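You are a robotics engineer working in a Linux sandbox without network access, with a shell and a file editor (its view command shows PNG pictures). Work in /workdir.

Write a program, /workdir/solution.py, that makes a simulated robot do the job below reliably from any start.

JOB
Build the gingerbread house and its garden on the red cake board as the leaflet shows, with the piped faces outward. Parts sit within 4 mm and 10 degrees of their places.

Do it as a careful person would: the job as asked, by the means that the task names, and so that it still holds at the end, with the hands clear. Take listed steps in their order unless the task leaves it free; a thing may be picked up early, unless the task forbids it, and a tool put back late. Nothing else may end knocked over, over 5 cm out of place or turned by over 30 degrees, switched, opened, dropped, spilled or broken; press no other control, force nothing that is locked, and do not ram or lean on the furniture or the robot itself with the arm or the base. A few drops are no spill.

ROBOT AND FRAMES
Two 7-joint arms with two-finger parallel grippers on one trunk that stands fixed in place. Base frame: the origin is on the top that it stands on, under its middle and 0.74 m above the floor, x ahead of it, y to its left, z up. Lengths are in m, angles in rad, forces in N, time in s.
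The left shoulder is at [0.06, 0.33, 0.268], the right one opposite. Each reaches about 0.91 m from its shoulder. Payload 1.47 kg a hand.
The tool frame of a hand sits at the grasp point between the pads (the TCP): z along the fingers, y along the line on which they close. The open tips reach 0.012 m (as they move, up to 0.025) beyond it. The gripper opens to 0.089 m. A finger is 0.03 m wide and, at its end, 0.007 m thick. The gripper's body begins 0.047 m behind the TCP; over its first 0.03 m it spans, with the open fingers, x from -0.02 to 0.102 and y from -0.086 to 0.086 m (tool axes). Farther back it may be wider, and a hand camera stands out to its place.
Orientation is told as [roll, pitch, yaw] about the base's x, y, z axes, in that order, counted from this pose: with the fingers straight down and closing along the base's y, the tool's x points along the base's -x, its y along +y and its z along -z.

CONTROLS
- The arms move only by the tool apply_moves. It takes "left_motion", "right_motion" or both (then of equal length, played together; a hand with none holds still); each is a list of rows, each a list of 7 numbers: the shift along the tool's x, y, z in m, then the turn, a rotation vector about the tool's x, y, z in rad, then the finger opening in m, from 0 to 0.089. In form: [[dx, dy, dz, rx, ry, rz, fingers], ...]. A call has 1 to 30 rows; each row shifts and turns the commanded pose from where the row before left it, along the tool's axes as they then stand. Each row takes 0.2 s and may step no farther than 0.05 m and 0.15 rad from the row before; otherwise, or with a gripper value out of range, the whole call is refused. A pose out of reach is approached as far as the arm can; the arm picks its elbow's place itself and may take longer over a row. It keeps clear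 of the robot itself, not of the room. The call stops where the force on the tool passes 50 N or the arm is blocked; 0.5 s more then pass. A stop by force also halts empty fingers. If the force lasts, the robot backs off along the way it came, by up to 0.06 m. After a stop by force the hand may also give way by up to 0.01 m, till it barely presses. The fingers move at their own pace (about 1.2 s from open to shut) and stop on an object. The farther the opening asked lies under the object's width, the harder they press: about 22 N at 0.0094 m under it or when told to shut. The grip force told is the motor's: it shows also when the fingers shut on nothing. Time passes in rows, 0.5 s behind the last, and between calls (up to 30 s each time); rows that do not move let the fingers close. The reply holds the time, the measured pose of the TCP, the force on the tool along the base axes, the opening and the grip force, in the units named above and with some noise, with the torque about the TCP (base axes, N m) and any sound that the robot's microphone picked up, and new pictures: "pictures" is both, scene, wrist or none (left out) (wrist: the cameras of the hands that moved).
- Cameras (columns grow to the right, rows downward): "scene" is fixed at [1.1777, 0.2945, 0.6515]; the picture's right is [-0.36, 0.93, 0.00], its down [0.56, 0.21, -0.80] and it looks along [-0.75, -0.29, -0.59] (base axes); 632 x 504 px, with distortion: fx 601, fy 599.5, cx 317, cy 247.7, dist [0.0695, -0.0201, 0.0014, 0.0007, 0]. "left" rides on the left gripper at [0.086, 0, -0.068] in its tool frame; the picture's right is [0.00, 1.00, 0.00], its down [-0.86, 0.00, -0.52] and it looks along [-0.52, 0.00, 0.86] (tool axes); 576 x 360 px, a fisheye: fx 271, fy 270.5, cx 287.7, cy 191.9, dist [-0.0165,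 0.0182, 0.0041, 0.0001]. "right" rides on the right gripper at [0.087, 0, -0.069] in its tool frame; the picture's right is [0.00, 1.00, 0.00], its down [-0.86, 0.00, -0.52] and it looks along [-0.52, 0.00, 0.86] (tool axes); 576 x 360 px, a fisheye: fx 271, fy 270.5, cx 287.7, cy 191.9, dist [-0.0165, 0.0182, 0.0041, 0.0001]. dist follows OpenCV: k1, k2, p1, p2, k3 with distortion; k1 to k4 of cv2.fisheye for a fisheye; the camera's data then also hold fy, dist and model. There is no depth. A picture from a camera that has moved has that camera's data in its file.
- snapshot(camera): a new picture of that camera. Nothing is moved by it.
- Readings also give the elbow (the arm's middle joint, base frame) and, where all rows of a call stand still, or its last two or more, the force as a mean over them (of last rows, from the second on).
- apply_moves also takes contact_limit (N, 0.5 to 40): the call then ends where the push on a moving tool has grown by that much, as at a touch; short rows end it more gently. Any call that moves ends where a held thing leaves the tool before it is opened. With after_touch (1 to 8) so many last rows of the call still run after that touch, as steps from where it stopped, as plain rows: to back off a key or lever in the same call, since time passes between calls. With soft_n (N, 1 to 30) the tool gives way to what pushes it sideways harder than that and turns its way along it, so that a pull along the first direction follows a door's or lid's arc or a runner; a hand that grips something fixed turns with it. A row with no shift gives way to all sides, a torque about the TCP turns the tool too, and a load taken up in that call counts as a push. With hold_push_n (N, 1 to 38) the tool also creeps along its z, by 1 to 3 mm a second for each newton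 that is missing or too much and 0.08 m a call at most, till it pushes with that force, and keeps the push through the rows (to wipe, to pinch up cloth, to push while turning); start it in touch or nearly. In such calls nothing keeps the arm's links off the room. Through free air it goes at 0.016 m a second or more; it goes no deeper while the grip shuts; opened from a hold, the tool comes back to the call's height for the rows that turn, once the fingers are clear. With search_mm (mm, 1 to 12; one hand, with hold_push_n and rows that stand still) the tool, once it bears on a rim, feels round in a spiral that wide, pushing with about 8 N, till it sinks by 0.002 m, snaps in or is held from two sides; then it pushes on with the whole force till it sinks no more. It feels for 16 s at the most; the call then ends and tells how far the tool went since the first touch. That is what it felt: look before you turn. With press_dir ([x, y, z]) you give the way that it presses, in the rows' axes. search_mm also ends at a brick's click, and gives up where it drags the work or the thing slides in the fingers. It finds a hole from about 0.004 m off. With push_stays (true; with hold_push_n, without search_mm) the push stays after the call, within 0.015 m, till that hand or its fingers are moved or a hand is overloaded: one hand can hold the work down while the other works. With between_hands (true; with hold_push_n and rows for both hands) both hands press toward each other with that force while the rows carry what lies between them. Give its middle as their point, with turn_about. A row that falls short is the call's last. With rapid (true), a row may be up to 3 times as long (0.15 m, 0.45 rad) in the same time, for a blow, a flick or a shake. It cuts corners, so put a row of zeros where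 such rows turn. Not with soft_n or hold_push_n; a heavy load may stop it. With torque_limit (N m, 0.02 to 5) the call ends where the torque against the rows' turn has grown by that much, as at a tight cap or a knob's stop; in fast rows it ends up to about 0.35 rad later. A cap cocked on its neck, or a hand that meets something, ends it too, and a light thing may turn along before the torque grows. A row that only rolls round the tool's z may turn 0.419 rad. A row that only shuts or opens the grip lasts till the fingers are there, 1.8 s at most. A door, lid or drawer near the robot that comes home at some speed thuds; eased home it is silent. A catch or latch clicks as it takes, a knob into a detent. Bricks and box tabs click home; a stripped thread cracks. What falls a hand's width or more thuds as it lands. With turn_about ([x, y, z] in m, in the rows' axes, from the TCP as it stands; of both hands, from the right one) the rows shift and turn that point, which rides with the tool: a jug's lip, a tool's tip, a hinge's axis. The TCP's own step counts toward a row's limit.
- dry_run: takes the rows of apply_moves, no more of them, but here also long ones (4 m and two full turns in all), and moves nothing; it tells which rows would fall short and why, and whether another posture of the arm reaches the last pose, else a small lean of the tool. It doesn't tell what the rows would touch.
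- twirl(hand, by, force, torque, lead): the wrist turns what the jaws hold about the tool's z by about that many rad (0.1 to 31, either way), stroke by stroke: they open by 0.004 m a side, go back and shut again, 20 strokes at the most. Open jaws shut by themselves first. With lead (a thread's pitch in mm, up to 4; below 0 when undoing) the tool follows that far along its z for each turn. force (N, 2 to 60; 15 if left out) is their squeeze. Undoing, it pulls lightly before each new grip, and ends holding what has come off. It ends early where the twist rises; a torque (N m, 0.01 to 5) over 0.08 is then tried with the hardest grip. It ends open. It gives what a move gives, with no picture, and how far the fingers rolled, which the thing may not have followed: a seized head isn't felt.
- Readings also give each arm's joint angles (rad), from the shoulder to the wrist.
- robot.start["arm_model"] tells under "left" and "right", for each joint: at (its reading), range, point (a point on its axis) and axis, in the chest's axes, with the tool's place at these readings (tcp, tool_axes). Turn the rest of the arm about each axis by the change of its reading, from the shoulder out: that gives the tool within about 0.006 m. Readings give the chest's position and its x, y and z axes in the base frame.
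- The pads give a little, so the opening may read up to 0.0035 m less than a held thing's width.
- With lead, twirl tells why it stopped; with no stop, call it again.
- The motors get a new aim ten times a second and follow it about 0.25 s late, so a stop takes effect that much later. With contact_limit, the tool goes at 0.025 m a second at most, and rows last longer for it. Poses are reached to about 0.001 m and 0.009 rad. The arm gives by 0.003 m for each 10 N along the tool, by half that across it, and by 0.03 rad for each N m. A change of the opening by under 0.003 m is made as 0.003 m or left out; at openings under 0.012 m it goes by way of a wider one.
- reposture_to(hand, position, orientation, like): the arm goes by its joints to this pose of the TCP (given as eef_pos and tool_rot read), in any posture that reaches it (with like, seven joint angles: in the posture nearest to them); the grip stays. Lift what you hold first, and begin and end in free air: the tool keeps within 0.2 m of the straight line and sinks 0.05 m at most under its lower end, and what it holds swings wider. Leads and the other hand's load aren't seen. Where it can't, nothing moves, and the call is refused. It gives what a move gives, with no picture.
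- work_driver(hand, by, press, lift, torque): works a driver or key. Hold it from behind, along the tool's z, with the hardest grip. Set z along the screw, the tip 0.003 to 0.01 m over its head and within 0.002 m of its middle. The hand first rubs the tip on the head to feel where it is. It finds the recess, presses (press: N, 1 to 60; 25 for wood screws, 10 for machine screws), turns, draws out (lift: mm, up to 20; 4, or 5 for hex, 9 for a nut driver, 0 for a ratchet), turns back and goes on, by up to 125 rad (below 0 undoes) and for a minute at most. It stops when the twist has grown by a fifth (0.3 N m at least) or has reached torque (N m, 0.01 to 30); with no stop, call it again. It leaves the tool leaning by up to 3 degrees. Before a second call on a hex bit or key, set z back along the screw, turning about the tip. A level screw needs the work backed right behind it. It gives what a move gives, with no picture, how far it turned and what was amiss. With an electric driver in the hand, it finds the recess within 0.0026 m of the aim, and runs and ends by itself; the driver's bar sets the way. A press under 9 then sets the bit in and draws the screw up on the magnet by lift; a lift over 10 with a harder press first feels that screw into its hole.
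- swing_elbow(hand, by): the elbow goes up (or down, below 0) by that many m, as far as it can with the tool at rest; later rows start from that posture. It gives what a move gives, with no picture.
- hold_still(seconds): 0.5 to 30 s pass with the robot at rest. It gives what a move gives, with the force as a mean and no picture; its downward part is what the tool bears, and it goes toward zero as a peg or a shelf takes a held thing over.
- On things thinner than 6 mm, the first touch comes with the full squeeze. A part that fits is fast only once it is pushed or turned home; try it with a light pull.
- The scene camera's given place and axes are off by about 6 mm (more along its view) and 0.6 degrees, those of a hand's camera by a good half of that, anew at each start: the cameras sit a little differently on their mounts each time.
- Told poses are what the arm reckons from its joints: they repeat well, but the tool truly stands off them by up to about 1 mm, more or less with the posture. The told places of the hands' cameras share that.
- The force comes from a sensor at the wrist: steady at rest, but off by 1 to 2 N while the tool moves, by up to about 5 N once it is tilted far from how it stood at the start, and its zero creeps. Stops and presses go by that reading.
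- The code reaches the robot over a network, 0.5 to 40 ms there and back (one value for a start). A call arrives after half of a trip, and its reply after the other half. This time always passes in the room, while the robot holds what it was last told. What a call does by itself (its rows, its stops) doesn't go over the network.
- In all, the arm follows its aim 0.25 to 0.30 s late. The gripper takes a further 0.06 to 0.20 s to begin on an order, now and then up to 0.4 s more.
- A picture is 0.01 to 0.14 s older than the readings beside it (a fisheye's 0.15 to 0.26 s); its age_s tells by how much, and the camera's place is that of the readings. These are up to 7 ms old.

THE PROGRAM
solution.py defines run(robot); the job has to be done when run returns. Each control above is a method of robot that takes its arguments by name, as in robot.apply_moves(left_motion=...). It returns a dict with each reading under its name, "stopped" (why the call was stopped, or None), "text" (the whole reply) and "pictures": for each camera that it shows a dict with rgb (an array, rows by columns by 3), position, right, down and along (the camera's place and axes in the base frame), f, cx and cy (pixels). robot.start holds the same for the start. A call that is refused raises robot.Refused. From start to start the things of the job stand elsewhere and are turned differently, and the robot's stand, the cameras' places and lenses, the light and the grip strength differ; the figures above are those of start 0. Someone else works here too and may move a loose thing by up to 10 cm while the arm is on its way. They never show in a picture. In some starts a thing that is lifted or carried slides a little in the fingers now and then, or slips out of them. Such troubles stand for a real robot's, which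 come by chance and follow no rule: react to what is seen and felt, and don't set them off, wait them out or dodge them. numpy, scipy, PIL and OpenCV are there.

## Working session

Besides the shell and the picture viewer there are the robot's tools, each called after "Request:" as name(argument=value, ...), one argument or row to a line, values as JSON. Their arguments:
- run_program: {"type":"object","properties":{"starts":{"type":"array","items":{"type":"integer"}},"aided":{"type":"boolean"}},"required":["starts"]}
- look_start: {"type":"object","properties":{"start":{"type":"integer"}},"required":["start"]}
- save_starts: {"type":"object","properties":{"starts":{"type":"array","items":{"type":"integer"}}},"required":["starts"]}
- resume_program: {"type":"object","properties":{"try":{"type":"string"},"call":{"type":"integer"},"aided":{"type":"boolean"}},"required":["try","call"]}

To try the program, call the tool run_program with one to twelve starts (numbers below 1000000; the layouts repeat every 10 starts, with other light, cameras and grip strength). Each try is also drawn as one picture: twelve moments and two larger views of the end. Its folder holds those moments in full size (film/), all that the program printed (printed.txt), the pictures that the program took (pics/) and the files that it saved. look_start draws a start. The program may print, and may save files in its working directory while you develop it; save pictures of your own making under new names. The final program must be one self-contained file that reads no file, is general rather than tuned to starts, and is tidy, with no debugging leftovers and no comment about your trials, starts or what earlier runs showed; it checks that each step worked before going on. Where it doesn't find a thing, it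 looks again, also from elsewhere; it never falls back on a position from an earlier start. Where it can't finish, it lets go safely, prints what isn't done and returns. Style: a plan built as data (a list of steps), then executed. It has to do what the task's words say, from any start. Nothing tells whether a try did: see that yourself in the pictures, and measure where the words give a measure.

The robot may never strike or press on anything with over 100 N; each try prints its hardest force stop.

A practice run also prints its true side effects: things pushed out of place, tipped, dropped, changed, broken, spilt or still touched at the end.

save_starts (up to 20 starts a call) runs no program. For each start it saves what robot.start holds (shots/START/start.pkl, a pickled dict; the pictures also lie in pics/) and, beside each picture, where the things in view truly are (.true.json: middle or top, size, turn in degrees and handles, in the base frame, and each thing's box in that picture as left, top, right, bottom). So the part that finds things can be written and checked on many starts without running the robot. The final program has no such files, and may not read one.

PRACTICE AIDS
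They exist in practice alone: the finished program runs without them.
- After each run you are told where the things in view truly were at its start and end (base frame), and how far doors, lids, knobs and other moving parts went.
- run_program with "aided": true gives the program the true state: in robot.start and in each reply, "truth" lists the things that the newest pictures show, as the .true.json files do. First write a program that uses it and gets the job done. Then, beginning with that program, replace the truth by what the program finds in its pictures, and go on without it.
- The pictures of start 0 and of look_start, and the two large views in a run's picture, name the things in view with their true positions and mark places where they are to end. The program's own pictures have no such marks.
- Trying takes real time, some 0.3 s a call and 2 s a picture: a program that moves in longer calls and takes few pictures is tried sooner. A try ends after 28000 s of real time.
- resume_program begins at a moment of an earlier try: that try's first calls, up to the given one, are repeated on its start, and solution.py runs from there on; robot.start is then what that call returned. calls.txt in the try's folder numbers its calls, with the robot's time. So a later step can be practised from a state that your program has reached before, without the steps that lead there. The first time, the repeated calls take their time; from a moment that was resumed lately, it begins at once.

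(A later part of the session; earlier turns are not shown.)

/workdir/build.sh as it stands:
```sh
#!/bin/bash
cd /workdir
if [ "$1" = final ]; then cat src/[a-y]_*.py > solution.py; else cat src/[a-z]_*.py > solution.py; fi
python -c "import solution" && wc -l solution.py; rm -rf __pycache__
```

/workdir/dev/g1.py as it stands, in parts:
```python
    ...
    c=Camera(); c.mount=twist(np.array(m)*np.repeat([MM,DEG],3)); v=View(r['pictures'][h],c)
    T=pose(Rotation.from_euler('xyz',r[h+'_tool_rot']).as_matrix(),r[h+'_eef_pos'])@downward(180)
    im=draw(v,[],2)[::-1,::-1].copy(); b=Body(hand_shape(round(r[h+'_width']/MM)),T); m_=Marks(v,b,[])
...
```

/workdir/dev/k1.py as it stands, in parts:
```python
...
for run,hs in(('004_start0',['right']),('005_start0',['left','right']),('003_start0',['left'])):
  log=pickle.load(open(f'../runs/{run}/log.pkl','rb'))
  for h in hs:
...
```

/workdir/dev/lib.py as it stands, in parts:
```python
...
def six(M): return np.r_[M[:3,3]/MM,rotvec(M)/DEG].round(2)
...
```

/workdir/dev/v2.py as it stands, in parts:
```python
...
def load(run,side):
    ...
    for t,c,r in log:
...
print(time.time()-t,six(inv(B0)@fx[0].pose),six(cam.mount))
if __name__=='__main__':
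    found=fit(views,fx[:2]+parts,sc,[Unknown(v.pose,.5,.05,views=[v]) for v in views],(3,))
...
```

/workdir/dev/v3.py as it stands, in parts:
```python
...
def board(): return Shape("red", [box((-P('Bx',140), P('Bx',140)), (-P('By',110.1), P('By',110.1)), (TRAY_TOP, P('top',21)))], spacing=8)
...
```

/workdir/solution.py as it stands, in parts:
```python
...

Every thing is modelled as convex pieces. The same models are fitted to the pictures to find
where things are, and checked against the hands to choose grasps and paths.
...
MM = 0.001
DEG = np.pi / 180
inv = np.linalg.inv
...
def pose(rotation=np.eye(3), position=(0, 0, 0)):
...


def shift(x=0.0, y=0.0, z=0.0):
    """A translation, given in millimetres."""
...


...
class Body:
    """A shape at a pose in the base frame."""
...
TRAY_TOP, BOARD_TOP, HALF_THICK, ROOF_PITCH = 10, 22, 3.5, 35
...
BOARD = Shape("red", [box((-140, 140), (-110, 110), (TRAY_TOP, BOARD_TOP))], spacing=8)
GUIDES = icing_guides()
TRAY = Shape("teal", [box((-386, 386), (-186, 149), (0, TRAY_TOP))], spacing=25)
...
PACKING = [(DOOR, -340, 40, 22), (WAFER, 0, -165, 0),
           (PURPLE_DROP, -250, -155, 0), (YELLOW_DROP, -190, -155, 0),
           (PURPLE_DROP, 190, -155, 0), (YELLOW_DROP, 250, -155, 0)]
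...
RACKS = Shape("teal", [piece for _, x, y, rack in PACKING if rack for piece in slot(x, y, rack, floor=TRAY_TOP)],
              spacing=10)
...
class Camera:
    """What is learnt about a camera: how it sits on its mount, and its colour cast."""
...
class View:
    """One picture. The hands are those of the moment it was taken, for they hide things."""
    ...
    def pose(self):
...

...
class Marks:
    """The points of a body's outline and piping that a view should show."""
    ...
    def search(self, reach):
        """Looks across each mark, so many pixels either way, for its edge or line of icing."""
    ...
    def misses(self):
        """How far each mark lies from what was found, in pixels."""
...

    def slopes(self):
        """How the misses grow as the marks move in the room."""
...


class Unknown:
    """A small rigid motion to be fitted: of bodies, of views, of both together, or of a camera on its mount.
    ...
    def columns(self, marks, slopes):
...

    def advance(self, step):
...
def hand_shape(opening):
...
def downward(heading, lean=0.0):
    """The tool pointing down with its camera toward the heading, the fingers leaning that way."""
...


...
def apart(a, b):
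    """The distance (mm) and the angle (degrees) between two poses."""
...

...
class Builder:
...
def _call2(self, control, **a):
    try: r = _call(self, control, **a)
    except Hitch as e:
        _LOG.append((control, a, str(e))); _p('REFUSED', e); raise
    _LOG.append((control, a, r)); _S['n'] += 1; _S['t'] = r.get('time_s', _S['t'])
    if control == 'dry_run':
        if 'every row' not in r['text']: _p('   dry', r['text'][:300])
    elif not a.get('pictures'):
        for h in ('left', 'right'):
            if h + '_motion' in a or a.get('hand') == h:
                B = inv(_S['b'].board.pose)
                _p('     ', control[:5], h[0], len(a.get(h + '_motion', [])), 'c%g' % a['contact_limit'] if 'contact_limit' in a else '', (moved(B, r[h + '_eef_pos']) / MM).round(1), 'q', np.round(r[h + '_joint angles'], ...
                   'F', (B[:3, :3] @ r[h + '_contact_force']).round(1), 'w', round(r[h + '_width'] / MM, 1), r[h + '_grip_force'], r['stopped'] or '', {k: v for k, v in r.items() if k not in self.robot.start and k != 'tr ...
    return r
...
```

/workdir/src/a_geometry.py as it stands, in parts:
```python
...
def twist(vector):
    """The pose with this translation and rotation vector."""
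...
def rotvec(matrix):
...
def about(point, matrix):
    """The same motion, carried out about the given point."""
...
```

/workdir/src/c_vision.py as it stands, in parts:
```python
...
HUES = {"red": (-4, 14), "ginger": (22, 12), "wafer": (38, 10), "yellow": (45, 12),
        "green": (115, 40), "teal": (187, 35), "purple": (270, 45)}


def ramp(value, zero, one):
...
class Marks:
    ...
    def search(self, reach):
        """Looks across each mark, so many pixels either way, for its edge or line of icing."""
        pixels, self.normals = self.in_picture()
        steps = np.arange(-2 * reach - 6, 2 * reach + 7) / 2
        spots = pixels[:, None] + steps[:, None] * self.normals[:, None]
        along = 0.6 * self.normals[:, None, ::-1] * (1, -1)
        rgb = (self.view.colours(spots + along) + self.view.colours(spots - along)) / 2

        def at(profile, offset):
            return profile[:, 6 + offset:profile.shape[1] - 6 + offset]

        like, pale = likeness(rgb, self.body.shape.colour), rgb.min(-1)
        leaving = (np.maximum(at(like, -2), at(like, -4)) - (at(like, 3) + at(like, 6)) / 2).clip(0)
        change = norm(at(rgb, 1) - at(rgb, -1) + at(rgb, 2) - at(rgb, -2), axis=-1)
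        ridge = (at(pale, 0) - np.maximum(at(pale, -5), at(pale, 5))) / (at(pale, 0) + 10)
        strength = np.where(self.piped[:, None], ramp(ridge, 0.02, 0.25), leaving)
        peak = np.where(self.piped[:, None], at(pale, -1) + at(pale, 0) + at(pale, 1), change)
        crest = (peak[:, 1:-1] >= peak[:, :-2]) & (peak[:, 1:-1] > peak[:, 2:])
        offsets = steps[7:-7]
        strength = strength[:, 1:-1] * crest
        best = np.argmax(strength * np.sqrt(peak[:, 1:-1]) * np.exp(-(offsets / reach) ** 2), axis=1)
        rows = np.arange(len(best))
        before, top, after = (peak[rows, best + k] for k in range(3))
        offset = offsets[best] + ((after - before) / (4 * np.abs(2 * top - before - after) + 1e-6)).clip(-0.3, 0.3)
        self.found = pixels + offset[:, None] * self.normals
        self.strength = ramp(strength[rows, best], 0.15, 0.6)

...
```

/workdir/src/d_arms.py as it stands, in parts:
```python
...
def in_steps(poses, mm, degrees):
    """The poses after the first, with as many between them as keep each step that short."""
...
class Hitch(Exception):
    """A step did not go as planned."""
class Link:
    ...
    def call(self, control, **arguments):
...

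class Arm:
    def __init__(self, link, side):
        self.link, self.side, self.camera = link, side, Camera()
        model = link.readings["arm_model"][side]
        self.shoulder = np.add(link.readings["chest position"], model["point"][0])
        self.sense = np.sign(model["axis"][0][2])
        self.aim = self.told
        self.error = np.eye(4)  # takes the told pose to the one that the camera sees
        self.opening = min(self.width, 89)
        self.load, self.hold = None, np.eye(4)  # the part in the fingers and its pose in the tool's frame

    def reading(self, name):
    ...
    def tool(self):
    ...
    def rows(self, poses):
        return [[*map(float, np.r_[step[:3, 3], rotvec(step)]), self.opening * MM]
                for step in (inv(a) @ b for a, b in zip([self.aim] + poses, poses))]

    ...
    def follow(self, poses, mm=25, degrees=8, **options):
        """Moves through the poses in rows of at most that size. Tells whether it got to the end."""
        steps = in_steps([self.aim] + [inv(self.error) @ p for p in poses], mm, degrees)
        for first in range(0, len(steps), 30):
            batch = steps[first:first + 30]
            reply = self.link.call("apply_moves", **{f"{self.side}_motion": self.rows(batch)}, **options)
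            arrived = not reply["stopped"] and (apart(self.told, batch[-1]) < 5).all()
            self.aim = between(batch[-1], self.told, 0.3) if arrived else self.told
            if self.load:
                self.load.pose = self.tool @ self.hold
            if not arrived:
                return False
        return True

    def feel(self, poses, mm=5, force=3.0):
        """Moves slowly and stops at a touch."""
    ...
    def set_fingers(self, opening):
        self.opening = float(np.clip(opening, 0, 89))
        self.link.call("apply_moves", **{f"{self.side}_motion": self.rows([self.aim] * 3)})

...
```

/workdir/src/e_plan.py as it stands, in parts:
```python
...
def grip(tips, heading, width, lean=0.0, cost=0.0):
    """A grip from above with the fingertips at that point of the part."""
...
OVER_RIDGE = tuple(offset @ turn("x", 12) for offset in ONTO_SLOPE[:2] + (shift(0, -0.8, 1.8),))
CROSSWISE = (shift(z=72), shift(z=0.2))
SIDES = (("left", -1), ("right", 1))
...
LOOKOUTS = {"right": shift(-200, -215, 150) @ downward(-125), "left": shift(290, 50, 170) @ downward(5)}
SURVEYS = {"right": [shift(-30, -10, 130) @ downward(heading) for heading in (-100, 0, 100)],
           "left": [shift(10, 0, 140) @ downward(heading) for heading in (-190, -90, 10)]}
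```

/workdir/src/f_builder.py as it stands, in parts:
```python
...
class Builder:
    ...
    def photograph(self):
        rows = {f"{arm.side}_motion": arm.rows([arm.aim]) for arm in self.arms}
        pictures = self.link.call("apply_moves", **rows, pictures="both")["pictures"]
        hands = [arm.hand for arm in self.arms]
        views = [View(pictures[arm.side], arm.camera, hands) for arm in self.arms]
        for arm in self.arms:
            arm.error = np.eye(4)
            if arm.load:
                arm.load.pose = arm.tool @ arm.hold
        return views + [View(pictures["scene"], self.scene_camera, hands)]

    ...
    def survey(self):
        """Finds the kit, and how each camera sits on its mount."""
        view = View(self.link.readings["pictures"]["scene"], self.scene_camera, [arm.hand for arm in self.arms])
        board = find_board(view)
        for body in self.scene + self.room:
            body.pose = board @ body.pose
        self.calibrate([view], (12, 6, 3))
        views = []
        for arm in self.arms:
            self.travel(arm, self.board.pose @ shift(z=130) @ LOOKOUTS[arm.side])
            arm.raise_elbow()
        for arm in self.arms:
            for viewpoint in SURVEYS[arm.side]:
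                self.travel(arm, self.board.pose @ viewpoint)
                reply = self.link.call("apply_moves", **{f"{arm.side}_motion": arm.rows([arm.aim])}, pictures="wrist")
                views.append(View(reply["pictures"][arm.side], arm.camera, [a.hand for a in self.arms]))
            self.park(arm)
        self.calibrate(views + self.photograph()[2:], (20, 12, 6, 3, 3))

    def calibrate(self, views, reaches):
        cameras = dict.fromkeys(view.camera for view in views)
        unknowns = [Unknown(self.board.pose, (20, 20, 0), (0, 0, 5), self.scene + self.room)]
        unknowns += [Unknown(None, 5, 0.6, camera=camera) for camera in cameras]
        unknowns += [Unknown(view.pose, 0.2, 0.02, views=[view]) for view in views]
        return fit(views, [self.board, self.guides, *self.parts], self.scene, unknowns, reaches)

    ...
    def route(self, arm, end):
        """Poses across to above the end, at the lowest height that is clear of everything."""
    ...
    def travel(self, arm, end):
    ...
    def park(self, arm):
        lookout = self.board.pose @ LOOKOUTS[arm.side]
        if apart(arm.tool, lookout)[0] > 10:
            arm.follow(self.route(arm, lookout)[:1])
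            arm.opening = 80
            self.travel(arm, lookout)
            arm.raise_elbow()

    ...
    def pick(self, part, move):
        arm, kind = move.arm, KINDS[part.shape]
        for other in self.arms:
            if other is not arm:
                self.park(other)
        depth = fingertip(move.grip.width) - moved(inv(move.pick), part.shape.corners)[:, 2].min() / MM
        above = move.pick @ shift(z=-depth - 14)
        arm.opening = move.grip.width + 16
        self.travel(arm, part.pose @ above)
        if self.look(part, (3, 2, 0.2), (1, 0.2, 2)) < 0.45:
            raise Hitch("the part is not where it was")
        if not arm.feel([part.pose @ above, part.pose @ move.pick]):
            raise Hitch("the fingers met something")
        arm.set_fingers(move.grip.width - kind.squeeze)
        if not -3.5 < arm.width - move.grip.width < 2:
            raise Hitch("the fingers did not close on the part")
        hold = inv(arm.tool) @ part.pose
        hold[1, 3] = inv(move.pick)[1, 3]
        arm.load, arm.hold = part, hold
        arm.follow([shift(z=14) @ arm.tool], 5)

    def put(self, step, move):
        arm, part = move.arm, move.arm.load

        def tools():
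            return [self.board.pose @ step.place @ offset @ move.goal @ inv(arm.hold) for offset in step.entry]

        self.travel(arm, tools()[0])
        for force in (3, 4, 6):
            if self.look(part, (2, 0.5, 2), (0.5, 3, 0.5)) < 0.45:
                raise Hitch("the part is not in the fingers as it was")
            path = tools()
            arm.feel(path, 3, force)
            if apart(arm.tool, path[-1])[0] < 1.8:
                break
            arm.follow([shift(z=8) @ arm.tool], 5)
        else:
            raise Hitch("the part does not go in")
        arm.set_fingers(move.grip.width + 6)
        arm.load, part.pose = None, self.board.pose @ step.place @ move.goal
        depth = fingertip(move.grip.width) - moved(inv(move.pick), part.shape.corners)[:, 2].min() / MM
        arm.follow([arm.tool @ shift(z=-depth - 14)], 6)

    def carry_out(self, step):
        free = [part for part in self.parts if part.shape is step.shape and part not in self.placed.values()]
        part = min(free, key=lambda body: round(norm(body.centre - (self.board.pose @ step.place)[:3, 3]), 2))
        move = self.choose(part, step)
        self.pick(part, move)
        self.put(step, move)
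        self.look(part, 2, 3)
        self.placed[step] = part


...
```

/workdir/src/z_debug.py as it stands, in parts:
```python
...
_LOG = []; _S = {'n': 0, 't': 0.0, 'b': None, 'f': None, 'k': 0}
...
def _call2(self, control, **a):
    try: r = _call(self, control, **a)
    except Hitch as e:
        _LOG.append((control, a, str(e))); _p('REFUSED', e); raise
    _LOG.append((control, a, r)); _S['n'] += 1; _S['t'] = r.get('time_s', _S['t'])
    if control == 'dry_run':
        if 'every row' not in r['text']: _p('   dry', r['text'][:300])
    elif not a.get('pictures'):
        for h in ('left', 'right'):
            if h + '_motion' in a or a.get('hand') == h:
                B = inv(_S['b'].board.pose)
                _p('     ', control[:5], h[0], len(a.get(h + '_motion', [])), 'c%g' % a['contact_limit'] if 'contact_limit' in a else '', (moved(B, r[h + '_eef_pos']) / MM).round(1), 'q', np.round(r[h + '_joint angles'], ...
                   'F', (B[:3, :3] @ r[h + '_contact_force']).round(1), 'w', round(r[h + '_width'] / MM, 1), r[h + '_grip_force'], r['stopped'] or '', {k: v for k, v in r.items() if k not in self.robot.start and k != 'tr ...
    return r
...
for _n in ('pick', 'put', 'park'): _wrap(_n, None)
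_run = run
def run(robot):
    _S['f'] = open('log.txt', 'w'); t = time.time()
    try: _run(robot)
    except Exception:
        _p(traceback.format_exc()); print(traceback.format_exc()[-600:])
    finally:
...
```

View /workdir/v/a.png

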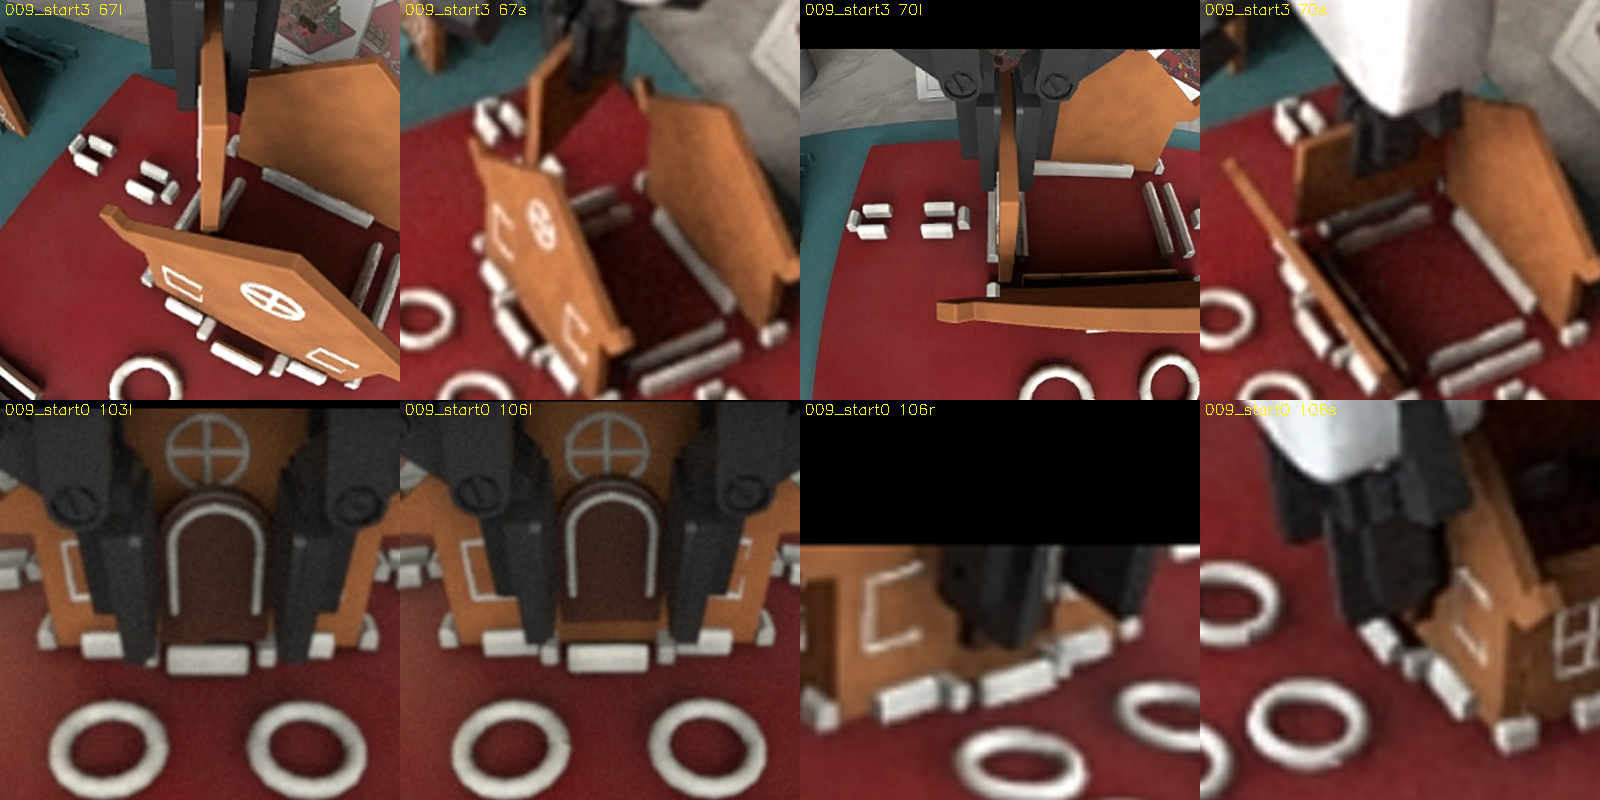

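```bash
cd /workdir && cp solution.py dev/sol009.py && cat > dev/rep.py <<'EOF'
# replays a logged run with the program that made it; stores the state at each look
import sys,os,pickle,importlib,numpy as np
os.environ['OPENBLAS_NUM_THREADS']='1'
S=importlib.import_module(sys.argv[1]); run=sys.argv[2]
start,log=pickle.load(open(f'/workdir/runs/{run}/log.pkl','rb')); os.chdir('/tmp')
class Fake:
    class Refused(Exception): pass
    def __init__(s): s.start=start; s.i=0
    def __getattr__(s,n):
        def f(**a):
            c,_,r=log[s.i]; s.i+=1; assert c==n,(c,n); return r
        return f
looks=[]; lk=S.Builder.look
def look(self,part,*a,**k):
    d=dict(n=S._S['n']+1,part=self.parts.index(part),board=self.board.pose,poses=[p.pose for p in self.parts],held=[(x.side,x.hold) for x in self.arms if x.load])
    r=lk(self,part,*a,**k); looks.append(d); return r
S.Builder.look=look
S.run(Fake()); pickle.dump(looks,open(f'/workdir/runs/{run}/looks.pkl','wb'))
EOF
cd dev; for k in 0 1 2 3; do python rep.py sol009 009_start$k | tail -1; done
cat > c1.py <<'EOF'
from lib import *
def tp(r,h): return pose(Rotation.from_euler('xyz',r[h+'_tool_rot']).as_matrix(),r[h+'_eef_pos'])@downward(180)
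def hands(r): return [Body(hand_shape(round(r[h+'_width']/MM)),tp(r,h)) for h in('left','right')]
if __name__=='__main__':
 for run in sys.argv[1:]:
  start,log=pickle.load(open(f'../runs/{run}/log.pkl','rb')); looks=pickle.load(open(f'../runs/{run}/looks.pkl','rb'))
  for h in ('left','right','scene'):
    B=looks[0]['board']; fx=[Body(s,B) for s in (BOARD,GUIDES,TRAY,RACKS)]; cam=Camera(); VS=[]
    nominal=[Body(s,B@shift(x,y,TRAY_TOP)) for s,x,y,_ in PACKING]; L={l['n']:l for l in looks}; last=None
    for n,(c,a,r) in enumerate(log,1):
        if h not in r.get('pictures',{}): continue
        v=View(r['pictures'][h],cam,hands(r))
        if last is not None and apart(last,v.told)[0]<3: continue
        last=v.told
        ps=nominal if n not in L else [q if apart(q.pose,p)[0]<1e-3 else Body(q.shape,p) for q,p in zip(nominal,L[n]['poses'])]
        VS.append((n,v,fx+ps,fx[:2]+[p for p in ps if p in nominal],tp(r,h) if h!='scene' else B))
    unk=[Unknown(B,(3,3,0) if h!='scene' else 0,(0,0,1) if h!='scene' else 0,bodies=fx+nominal),Unknown(None,10,1,camera=cam)]+[Unknown(pose(position=t[:3,3]),.3,.05,views=[v]) for n,v,_,_,t in VS]
    ex=np.zeros(4)
    for it,reach in enumerate((15,8,4,3,3,3)):
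        found=[Marks(v,b,sc) for n,v,sc,bs,_ in VS for b in bs]; found=[m for m in found if len(m.lines)]
        for m in found: m.search(reach)
        for tol in (reach/2,reach/4):
            prior=np.r_[np.concatenate([u.spread for u in unk])**-2.,np.array([1,1e2,.1,.1])*(1 if it>2 else 1e12)]
            H=np.diag(prior); g=prior*np.r_[np.concatenate([u.total for u in unk]),ex]; tot=[]
            for m in found:
                e,sl=m.misses()+ex[0]*~m.piped,m.slopes()
                J=np.column_stack([u.columns(m,sl) for u in unk]+[~m.piped,((m.found-m.view.middle)*m.normals).sum(1),m.normals]); w=m.strength/(1+(e/tol)**2)
                H+=J.T@(J*w[:,None]); g+=J.T@(e*w); tot.append(np.abs(e[m.strength>.3]))
            x=-np.linalg.solve(H,g); ex+=x[-4:]
            for u,s in zip(unk,x[:-4].reshape(-1,6)): u.advance(s)
            for _,v,*_ in VS: v.focal=v.focal*(1+x[-3]); v.middle=v.middle+x[-2:]
    print(run,h,len(VS),'med',np.median(np.concatenate(tot)).round(2),'mount',six(cam.mount),'board',six(inv(B)@fx[0].pose)[[0,1,5]],'bias,f%,c',ex*[1,100,1,1],'viewsd',(np.array([u.total for u in unk[2:]])/np.repeat([MM,DEG],3)).std(0))
EOF
python c1.py 009_start3 009_start0 & python c1.py 009_start1 009_start2; wait
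```

```text
real 10 cpu 12
real 13 cpu 15
real 12 cpu 14
real 7 cpu 9
009_start3 left 11 med 0.3 mount [ 3.58 -5.78  0.08 -0.29  0.09 -0.11] board [-0.31 -0.18  0.33] bias,f%,c [-0.42  0.15 -0.32  0.56] viewsd [0.17 0.11 0.1  0.02 0.02 0.05]
009_start3 right 8 med 0.28 mount [-1.34 -0.72 -4.01  0.06  0.46 -0.06] board [-0.07  0.01  0.49] bias,f%,c [-0.41  0.21 -0.32 -0.02] viewsd [0.34 0.41 0.26 0.02 0.03 0.03]
009_start3 scene 1 med 0.23 mount [-5.46  0.22 -2.38 -0.15  0.72  0.07] board [0. 0. 0.] bias,f%,c [-0.25  0.19 -2.04 -2.75] viewsd [0. 0. 0. 0. 0. 0.]
009_start0 left 17 med 0.35 mount [ 1.46 -3.77 -9.74  0.02  0.    0.27] board [-0.08 -0.04 -0.16] bias,f%,c [-0.32 -0.01 -1.19  0.32] viewsd [0.13 0.12 0.12 0.02 0.04 0.04]
009_start0 right 8 med 0.24 mount [ 3.18  0.86 -1.9  -0.3  -0.01  0.62] board [-0.12 -0.26 -0.08] bias,f%,c [-0.33  0.23 -0.28 -0.16] viewsd [0.09 0.21 0.47 0.03 0.03 0.02]
009_start0 scene 1 med 0.2 mount [-1.24 -1.47  4.48 -0.53 -0.01 -0.26] board [0. 0. 0.] bias,f%,c [-0.3   0.11 -1.07 -1.71] viewsd [0. 0. 0. 0. 0. 0.]
009_start1 left 25 med 0.27 mount [-2.01  0.89 -2.98  0.12 -0.27  0.06] board [-0.23 -0.18  0.33] bias,f%,c [-0.43  0.12 -0.42  0.43] viewsd [0.21 0.18 0.22 0.02 0.02 0.05]
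009_start1 right 12 med 0.36 mount [ 3.86  2.65 -0.15  0.2   0.11  0.09] board [-0.23 -0.02  0.3 ] bias,f%,c [-0.35 -0.01  0.29 -0.54] viewsd [0.22 0.32 0.24 0.03 0.02 0.02]
009_start1 scene 1 med 0.19 mount [-2.32  4.25  6.25  0.88  0.49 -0.12] board [ 0.  0. -0.] bias,f%,c [-0.32  0.12 -0.69 -0.81] viewsd [0. 0. 0. 0. 0. 0.]
009_start2 left 26 med 0.3 mount [ 2.28  1.84 -4.03  0.04  0.39  0.06] board [-0.89  0.38 -0.68] bias,f%,c [-0.34  0.1  -0.71 -0.19] viewsd [0.9  0.27 0.55 0.05 0.08 0.06]
009_start2 right 11 med 0.25 mount [ -0.54  -0.24 -11.56  -0.21   0.09  -0.13] board [ 0.02 -0.68 -0.45] bias,f%,c [-0.31  0.16 -0.36 -0.22] viewsd [0.2  0.26 0.27 0.02 0.03 0.04]
009_start2 scene 1 med 0.18 mount [ 8.4   3.64  7.98  0.03 -0.16  0.3 ] board [ 0. -0. -0.] bias,f%,c [-0.32  0.43 -1.44 -1.73] viewsd [0. 0. 0. 0. 0. 0.]
```

```bash
cd /workdir && python - <<'EOF'
s=open('src/d_arms.py').read()
s=s.replace('''class Arm:
''','''class Aim:
    """The commanded pose, from which rows count. It is never told, so it is filtered out of the readings."""
    SCATTER = np.diag([(0.3 * MM) ** 2] * 3 + [(0.3 * DEG) ** 2] * 3)

    def __init__(self, reading):
        self.pose, self.doubt = reading, 2 * self.SCATTER

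    def advance(self, end):
        lever = np.eye(6)
        lever[:3, 3:] = np.cross(np.eye(3), end[:3, 3] - self.pose[:3, 3]).T
        self.pose, self.doubt = end, lever @ self.doubt @ lever.T + self.SCATTER / 100

    def correct(self, reading):
        gain = self.doubt @ inv(self.doubt + self.SCATTER)
        miss = np.r_[reading[:3, 3] - self.pose[:3, 3], rotvec(reading @ inv(self.pose))]
        self.pose = about(self.pose[:3, 3], twist(gain @ miss)) @ self.pose
        self.doubt = self.doubt - gain @ self.doubt


class Arm:
''')
s=s.replace("        self.aim = self.told\n        self.error","        self.aim = Aim(self.told)\n        self.error")
s=s.replace("zip([self.aim] + poses, poses)","zip([self.aim.pose] + poses, poses)")
a=s.index("        steps = in_steps([self.aim]"); b=s.index("            if self.load:\n                self.load.pose")
s=s[:a]+'''        steps = in_steps([self.aim.pose] + [inv(self.error) @ p for p in poses], mm, degrees)
        for first in range(0, len(steps), 30):
            batch = steps[first:first + 30]
            reply = self.link.call("apply_moves", **{f"{self.side}_motion": self.rows(batch)}, **options)
            arrived = not reply["stopped"] and (apart(self.told, batch[-1]) < 6).all()
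            if arrived:
                self.aim.advance(batch[-1])
                self.aim.correct(self.told)
            else:
                self.aim = Aim(self.told)
'''+s[b:]
s=s.replace("self.rows([self.aim] * 3)","self.rows([self.aim.pose] * 3)").replace("            self.aim = self.told\n","            self.aim = Aim(self.told)\n")
open('src/d_arms.py','w').write(s)

s=open('src/c_vision.py').read()
s=s.replace("        self.found = pixels + offset[:, None] * self.normals","        self.found = pixels + (offset + EDGE_LOSS * ~self.piped)[:, None] * self.normals")
s=s.replace('''"purple": (270, 45)}
''','''"purple": (270, 45)}
EDGE_LOSS = 0.35  # pixels by which the blur eats into an outline
''')
open('src/c_vision.py','w').write(s)

s=open('src/e_plan.py').read()
a=s.index("SURVEYS =")
s=s[:a]+'''SURVEYS = {"right": [(-60, -70, -110), (60, 20, -20), (-30, 80, 90), (-150, 0, 150)],
           "left": [(130, 20, 10), (60, -80, -70), (-80, -50, -150), (-60, 70, -220)]}


'''
s=s.replace("CROSSWISE = (shift(z=72), shift(z=0.2))","CROSSWISE = (shift(z=72), shift(z=44), shift(z=29), shift(z=0.2))")
open('src/e_plan.py','w').write(s)

s=open('src/f_builder.py').read()
s=s.replace("arm.rows([arm.aim])","arm.rows([arm.aim.pose])")
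s=s.replace('''            for viewpoint in SURVEYS[arm.side]:
                self.travel(arm, self.board.pose @ viewpoint)''','''            for x, y, heading in SURVEYS[arm.side]:
                self.travel(arm, self.board.pose @ shift(x, y, 135) @ downward(heading))''')
s=s.replace("self.photograph()[2:], (20","self.photograph(), (20")
s=s.replace('''        unknowns += [Unknown(view.pose, 0.2, 0.02, views=[view]) for view in views]
''','''        unknowns += [Unknown(self.board.pose, 0.4, 0.02, views=[view for view in views if view.camera is camera])
                     for camera in cameras]
        unknowns += [Unknown(view.pose, 0.1, 0.02, views=[view]) for view in views]
''')
s=s.replace('''        for other in self.arms:
            if other is not arm:
                self.park(other)
''','')
a=s.index("        for force in (3, 4, 6):"); b=s.index("        arm.set_fingers(move.grip.width + 6)")
s=s[:a]+'''        stage = 0
        for force in (5, 8, 8, 12):
            if self.look(part, (2, 0.5, 2), (0.5, 3, 0.5)) < 0.45:
                raise Hitch("the part is not in the fingers as it was")
            path = tools()
            arm.feel(path[stage:], 3, force)
            if apart(arm.tool, path[-1])[0] < 1.8:
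                break
            stage = max([0] + [k for k, tool in enumerate(path[:-1]) if tool[2, 3] > arm.tool[2, 3] + 2 * MM])
            arm.follow([path[stage]], 5)
        else:
            raise Hitch("the part does not go in")
'''+s[b:]
s=s.replace("        self.look(part, 2, 3)\n","        self.park(move.arm)\n        self.look(part, 2, 3)\n")
s=s.replace('''            arm.follow(self.route(arm, lookout)[:1])
            arm.opening = 80
''','''            arm.opening = 70
''')
open('src/f_builder.py','w').write(s)

s=open('src/z_debug.py').read()
s=s.replace("r['stopped'] or '', {k: v for k, v in r.items() if k not in self.robot.start and k != 'truth' and 'joints allow' not in k} or '')",
 "('TOUCH ' + r['stopped'][11:17] if 'as much as was asked' in r['stopped'] else r['stopped']) if r['stopped'] else '', {k: v for k, v in r.items() if k not in self.robot.start and not any(x in k for x in ('truth', 'joints allow', 'mean force', 'stopped in'))} or '')")
s=s.replace("_run = run\n",'''_photo = Builder.photograph
def _photo2(self, *a, **k):
    views = _photo(self, *a, **k)
    _LOG[-1][1]['state'] = dict(board=self.board.pose, tray=self.tray.pose, poses=[p.pose for p in self.parts], loads=[self.parts.index(x.load) if x.load else None for x in self.arms],
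                                mounts=[v.camera.mount for v in views], gains=[v.camera.gains for v in views], placed={s.name: self.parts.index(p) for s, p in self.placed.items()},
                                by=[f.name for f in traceback.extract_stack()[-6:-1]])
    return views
Builder.photograph = _photo2
_run = run
''')
s=s.replace("print(traceback.format_exc()[-600:])","print(traceback.format_exc()[-160:])")
open('src/z_debug.py','w').write(s)
EOF
./build.sh; cd dev; python fake.py 0
cat > ../lg <<'EOF'
#!/bin/bash
# lg run from to
sed -n "/$2/,/${3:-HITCH}/p" /workdir/runs/$1/log.txt | sed 's/ q \[[^]]*\]//; s/  */ /g; s/apply //' | cut -c1-${W:-230}
EOF
chmod +x ../lg
```

```text
1078 solution.py
real 6 cpu 7
```

Request:
run_program(
  starts=[0,3,5,7],
  aided=true,
)

```text
start 0: the program ran to its end; ended at 367 s after 164 calls; force stops 0; side effects: wg tree0 broken; bit~0/0 is still touched; bit~0/3 is still touched; bit~0/4 is still touched; bit~0/6 is still touched; bit~0/7 is still touched; picture: runs/010_start0/film.png
truly, at the start (base frame, m): red cake board middle [0.458, 0.094, 0.02], turned 45.0 degrees; gingerbread gable middle [0.217, 0.004, 0.058], turned 45.0 degrees; gingerbread gable middle [0.552, 0.334, 0.058], turned 45.0 degrees; gingerbread roof panel middle [0.262, -0.042, 0.043], turned 45.0 degrees; gingerbread roof panel middle [0.597, 0.288, 0.043], turned 45.0 degrees; gingerbread side panel middle [0.329, -0.067, 0.036], turned 45.0 degrees; gingerbread side panel middle [0.621, 0.22, 0.036], turned 45.0 degrees; chocolate door middle [0.187, -0.116, 0.033], turned 45.0 degrees; forked tree biscuit middle [0.258, -0.137, 0.043], turned 45.0 degrees; pointed tree biscuit middle [0.311, -0.177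, 0.052], turned 45.0 degrees; gingerbread fence middle [0.378, -0.11, 0.026], turned 45.0 degrees; forked tree biscuit middle [0.693, 0.29, 0.043], turned 45.0 degrees; pointed tree biscuit middle [0.731, 0.237, 0.052], turned 45.0 degrees; gingerbread fence middle [0.663, 0.17, 0.026], turned 45.0 degrees; wafer roll middle [0.573, -0.023, 0.019], turned -45.0 degrees; yellow fruit drop middle [0.431, -0.149, 0.021], turned 45.0 degrees
truly, at the end (base frame, m): red cake board middle [0.458, 0.094, 0.02], turned 45.0 degrees; gingerbread gable middle [0.459, 0.094, 0.07], turned 44.0 degrees; gingerbread gable middle [0.399, 0.155, 0.07], turned -135.0 degrees; gingerbread roof panel middle [0.407, 0.101, 0.098], turned -45.0 degrees; gingerbread roof panel middle [0.452, 0.147, 0.099], turned 135.0 degrees; gingerbread side panel middle [0.463, 0.157, 0.048], turned 134.0 degrees; chocolate door middle [0.464, 0.088, 0.045], turned 45.0 degrees; forked tree biscuit middle [25.597, 42.073, -60.707], turned 44.0 degrees; pointed tree biscuit middle [0.311, -0.177, 0.052], turned 45.0 degrees; gingerbread fence middle [0.378, -0.11, 0.026], turned 45.0 degrees; forked tree biscuit middle [0.693, 0.29, 0.043], turned 45.0 degrees; pointed tree biscuit middle [0.731, 0.237, 0.052], turned 45.0 degrees; gingerbread fence middle [0.663, 0.17, 0.026], turned 45.0 degrees; wafer roll middle [0.427, 0.126, 0.126], turned -136.0 degrees; yellow fruit drop middle [0.431, -0.149, 0.021], turned 45.0 degrees; purple fruit drop middle [0.702, 0.117, 0.021], turned 45.0 degrees
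HITCH 164 put the part is not in the fingers as it was
^
  File "solution.py", line 977, in put
    raise Hitch("the part is not in the fingers as it was")
<run_path>.Hitch: the part is not in the fingers as it was

real 442 cpu 23

start 3: the program ran to its end; ended at 113 s after 48 calls; force stops 0; side effects: wg gable0 is still touched; picture: runs/010_start3/film.png
truly, at the start (base frame, m): red cake board middle [0.42, 0.032, 0.02], turned 44.0 degrees; gingerbread gable middle [0.179, -0.057, 0.058], turned 44.0 degrees; gingerbread gable middle [0.515, 0.271, 0.058], turned 44.0 degrees; gingerbread roof panel middle [0.224, -0.103, 0.043], turned 44.0 degrees; gingerbread roof panel middle [0.561, 0.225, 0.043], turned 44.0 degrees; gingerbread side panel middle [0.291, -0.129, 0.036], turned 44.0 degrees; gingerbread side panel middle [0.584, 0.157, 0.036], turned 44.0 degrees; chocolate door middle [0.149, -0.177, 0.033], turned 44.0 degrees; forked tree biscuit middle [0.219, -0.199, 0.043], turned 44.0 degrees; pointed tree biscuit middle [0.272, -0.238, 0.052], turned 44.0 degrees; gingerbread fence middle [0.34, -0.172, 0.026], turned 44.0 degrees; forked tree biscuit middle [0.656, 0.227, 0.043], turned 44.0 degrees; pointed tree biscuit middle [0.694, 0.173, 0.052], turned 44.0 degrees; gingerbread fence middle [0.626, 0.107, 0.026], turned 44.0 degrees; wafer roll middle [0.535, -0.086, 0.019], turned -46.0 degrees; yellow fruit drop middle [0.392, -0.212, 0.021], turned 44.0 degrees
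truly, at the end (base frame, m): red cake board middle [0.42, 0.032, 0.02], turned 44.0 degrees; gingerbread gable middle [0.421, 0.032, 0.084], turned 45.0 degrees; gingerbread gable middle [0.515, 0.271, 0.058], turned 44.0 degrees; gingerbread roof panel middle [0.224, -0.103, 0.043], turned 44.0 degrees; gingerbread roof panel middle [0.561, 0.225, 0.043], turned 44.0 degrees; gingerbread side panel middle [0.291, -0.129, 0.036], turned 44.0 degrees; gingerbread side panel middle [0.584, 0.157, 0.036], turned 44.0 degrees; chocolate door middle [0.149, -0.177, 0.033], turned 44.0 degrees; forked tree biscuit middle [0.219, -0.199, 0.043], turned 44.0 degrees; pointed tree biscuit middle [0.272, -0.238, 0.052], turned 44.0 degrees; gingerbread fence middle [0.34, -0.172, 0.026], turned 44.0 degrees; forked tree biscuit middle [0.656, 0.227, 0.043], turned 44.0 degrees; pointed tree biscuit middle [0.694, 0.173, 0.052], turned 44.0 degrees; gingerbread fence middle [0.626, 0.107, 0.026], turned 44.0 degrees; wafer roll middle [0.535, -0.086, 0.019], turned -46.0 degrees; yellow fruit drop middle [0.392, -0.212, 0.021], turned 44.0 degrees
HITCH 48 put the part does not go in
 **k)
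             ~^^^^^^^^^^^^^^^
  File "solution.py", line 985, in put
    raise Hitch("the part does not go in")
<run_path>.Hitch: the part does not go in

real 120 cpu 12

start 5: the program ran to its end; ended at 375 s after 175 calls; force stops 0; side effects: wg tree0 broken; wg tree1 broken; bit~1/3 is still touched; bit~1/6 is still touched; bit~1/7 is still touched; picture: runs/010_start5/film.png
truly, at the start (base frame, m): red cake board middle [0.444, 0.07, 0.02], turned 43.0 degrees; gingerbread gable middle [0.201, -0.014, 0.058], turned 43.0 degrees; gingerbread gable middle [0.544, 0.307, 0.058], turned 43.0 degrees; gingerbread roof panel middle [0.245, -0.061, 0.043], turned 43.0 degrees; gingerbread roof panel middle [0.588, 0.26, 0.043], turned 43.0 degrees; gingerbread side panel middle [0.311, -0.088, 0.036], turned 43.0 degrees; gingerbread side panel middle [0.611, 0.192, 0.036], turned 43.0 degrees; chocolate door middle [0.168, -0.133, 0.033], turned 43.0 degrees; forked tree biscuit middle [0.238, -0.157, 0.043], turned 43.0 degrees; pointed tree biscuit middle [0.29, -0.197, 0.052], turned 43.0 degrees; gingerbread fence middle [0.359, -0.132, 0.026], turned 43.0 degrees; forked tree biscuit middle [0.684, 0.26, 0.043], turned 43.0 degrees; pointed tree biscuit middle [0.721, 0.206, 0.052], turned 43.0 degrees; gingerbread fence middle [0.651, 0.141, 0.026], turned 43.0 degrees; wafer roll middle [0.557, -0.05, 0.019], turned -47.0 degrees; yellow fruit drop middle [0.411, -0.173, 0.021], turned 43.0 degrees
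truly, at the end (base frame, m): red cake board middle [0.444, 0.07, 0.02], turned 43.0 degrees; gingerbread gable middle [0.445, 0.07, 0.07], turned 43.0 degrees; gingerbread gable middle [0.386, 0.132, 0.07], turned -136.0 degrees; gingerbread roof panel middle [0.396, 0.075, 0.098], turned -47.0 degrees; gingerbread roof panel middle [0.438, 0.124, 0.098], turned 133.0 degrees; gingerbread side panel middle [0.382, 0.069, 0.048], turned -47.0 degrees; gingerbread side panel middle [0.451, 0.132, 0.048], turned 133.0 degrees; chocolate door middle [0.45, 0.065, 0.045], turned 43.0 degrees; forked tree biscuit middle [25.598, 42.073, -60.707], turned 42.0 degrees; pointed tree biscuit middle [0.29, -0.197, 0.052], turned 43.0 degrees; gingerbread fence middle [0.359, -0.132, 0.026], turned 43.0 degrees; forked tree biscuit middle [27.719, 44.194, -60.707], turned 44.0 degrees; pointed tree biscuit middle [0.721, 0.206, 0.052], turned 43.0 degrees; gingerbread fence middle [0.651, 0.141, 0.026], turned 43.0 degrees; wafer roll middle [0.415, 0.101, 0.126], turned -134.0 degrees; yellow fruit drop middle [0.411, -0.173, 0.021], turned 43.0 degrees
HITCH 175 pick the fingers did not close on the part
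^^^^^^
  File "solution.py", line 961, in pick
    raise Hitch("the fingers did not close on the part")
<run_path>.Hitch: the fingers did not close on the part

real 442 cpu 24

start 7: the program ran to its end; ended at 90 s after 34 calls; force stops 0; side effects: wg gable0 is still touched; tickets lever is still touched; picture: runs/010_start7/film.png
truly, at the start (base frame, m): red cake board middle [0.391, 0.023, 0.02], turned 43.0 degrees; gingerbread gable middle [0.148, -0.06, 0.058], turned 43.0 degrees; gingerbread gable middle [0.491, 0.26, 0.058], turned 43.0 degrees; gingerbread roof panel middle [0.192, -0.108, 0.043], turned 43.0 degrees; gingerbread roof panel middle [0.536, 0.213, 0.043], turned 43.0 degrees; gingerbread side panel middle [0.259, -0.135, 0.036], turned 43.0 degrees; gingerbread side panel middle [0.558, 0.145, 0.036], turned 43.0 degrees; chocolate door middle [0.115, -0.179, 0.033], turned 43.0 degrees; forked tree biscuit middle [0.185, -0.203, 0.043], turned 43.0 degrees; pointed tree biscuit middle [0.237, -0.244, 0.052], turned 43.0 degrees; gingerbread fence middle [0.307, -0.179, 0.026], turned 43.0 degrees; forked tree biscuit middle [0.631, 0.213, 0.043], turned 43.0 degrees; pointed tree biscuit middle [0.668, 0.159, 0.052], turned 43.0 degrees; gingerbread fence middle [0.599, 0.094, 0.026], turned 43.0 degrees; wafer roll middle [0.504, -0.097, 0.019], turned -47.0 degrees; yellow fruit drop middle [0.358, -0.22, 0.021], turned 43.0 degrees
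truly, at the end (base frame, m): red cake board middle [0.391, 0.023, 0.02], turned 43.0 degrees; gingerbread gable middle [0.145, -0.063, 0.098], turned 43.0 degrees; gingerbread gable middle [0.491, 0.26, 0.058], turned 43.0 degrees; gingerbread roof panel middle [0.192, -0.108, 0.043], turned 43.0 degrees; gingerbread roof panel middle [0.536, 0.213, 0.043], turned 43.0 degrees; gingerbread side panel middle [0.259, -0.135, 0.036], turned 43.0 degrees; gingerbread side panel middle [0.558, 0.145, 0.036], turned 43.0 degrees; chocolate door middle [0.115, -0.179, 0.033], turned 43.0 degrees; forked tree biscuit middle [0.185, -0.203, 0.043], turned 43.0 degrees; pointed tree biscuit middle [0.237, -0.244, 0.052], turned 43.0 degrees; gingerbread fence middle [0.307, -0.179, 0.026], turned 43.0 degrees; forked tree biscuit middle [0.631, 0.213, 0.043], turned 43.0 degrees; pointed tree biscuit middle [0.668, 0.159, 0.052], turned 43.0 degrees; gingerbread fence middle [0.599, 0.094, 0.026], turned 43.0 degrees; wafer roll middle [0.504, -0.097, 0.019], turned -47.0 degrees; yellow fruit drop middle [0.358, -0.22, 0.021], turned 43.0 degrees
HITCH 34 put the hand was held up on its way
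^^^^^^^^^^^^^^^^
  File "solution.py", line 906, in travel
    raise Hitch("the hand was held up on its way")
<run_path>.Hitch: the hand was held up on its way

real 86 cpu 10
```

```bash
cd /workdir && ls && ls src dev && wc -l src/* && ls -d runs/* 2>/dev/null | tail -20; cat lg; cat build.sh
```

```text
build.sh
dev
lg
pics
runs
shots
solution.py
src
start0
v
dev:
D0.pkl
base.py
c1.py
crop.py
e1.py
e2.py
e3.py
e4.py
fake.py
g1.py
k1.py
lib.py
mont.py
mot0.py
rep.py
sol009.py
t1.py
t2.py
t3.py
t4.py
t5.py
t6.py
t7.py
v1.py
v2.py
v3.py

src:
a_geometry.py
b_kit.py
c_vision.py
d_arms.py
e_plan.py
f_builder.py
z_debug.py
  162 src/a_geometry.py
  111 src/b_kit.py
  249 src/c_vision.py
  189 src/d_arms.py
   94 src/e_plan.py
  203 src/f_builder.py
   70 src/z_debug.py
 1078 total
runs/002_start1
runs/003_start0
runs/004_start0
runs/005_start0
runs/006_start0
runs/006_start1
runs/006_start2
runs/006_start3
runs/006_start4
runs/006_start6
runs/007_start0
runs/008_start0
runs/009_start0
runs/009_start1
runs/009_start2
runs/009_start3
runs/010_start0
runs/010_start3
runs/010_start5
runs/010_start7
#!/bin/bash
# lg run from to
sed -n "/$2/,/${3:-HITCH}/p" /workdir/runs/$1/log.txt | sed 's/ q \[[^]]*\]//; s/  */ /g; s/apply //' | cut -c1-${W:-230}
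#!/bin/bash
cd /workdir
if [ "$1" = final ]; then cat src/[a-y]_*.py > solution.py; else cat src/[a-z]_*.py > solution.py; fi
python -c "import solution" && wc -l solution.py; rm -rf __pycache__
```

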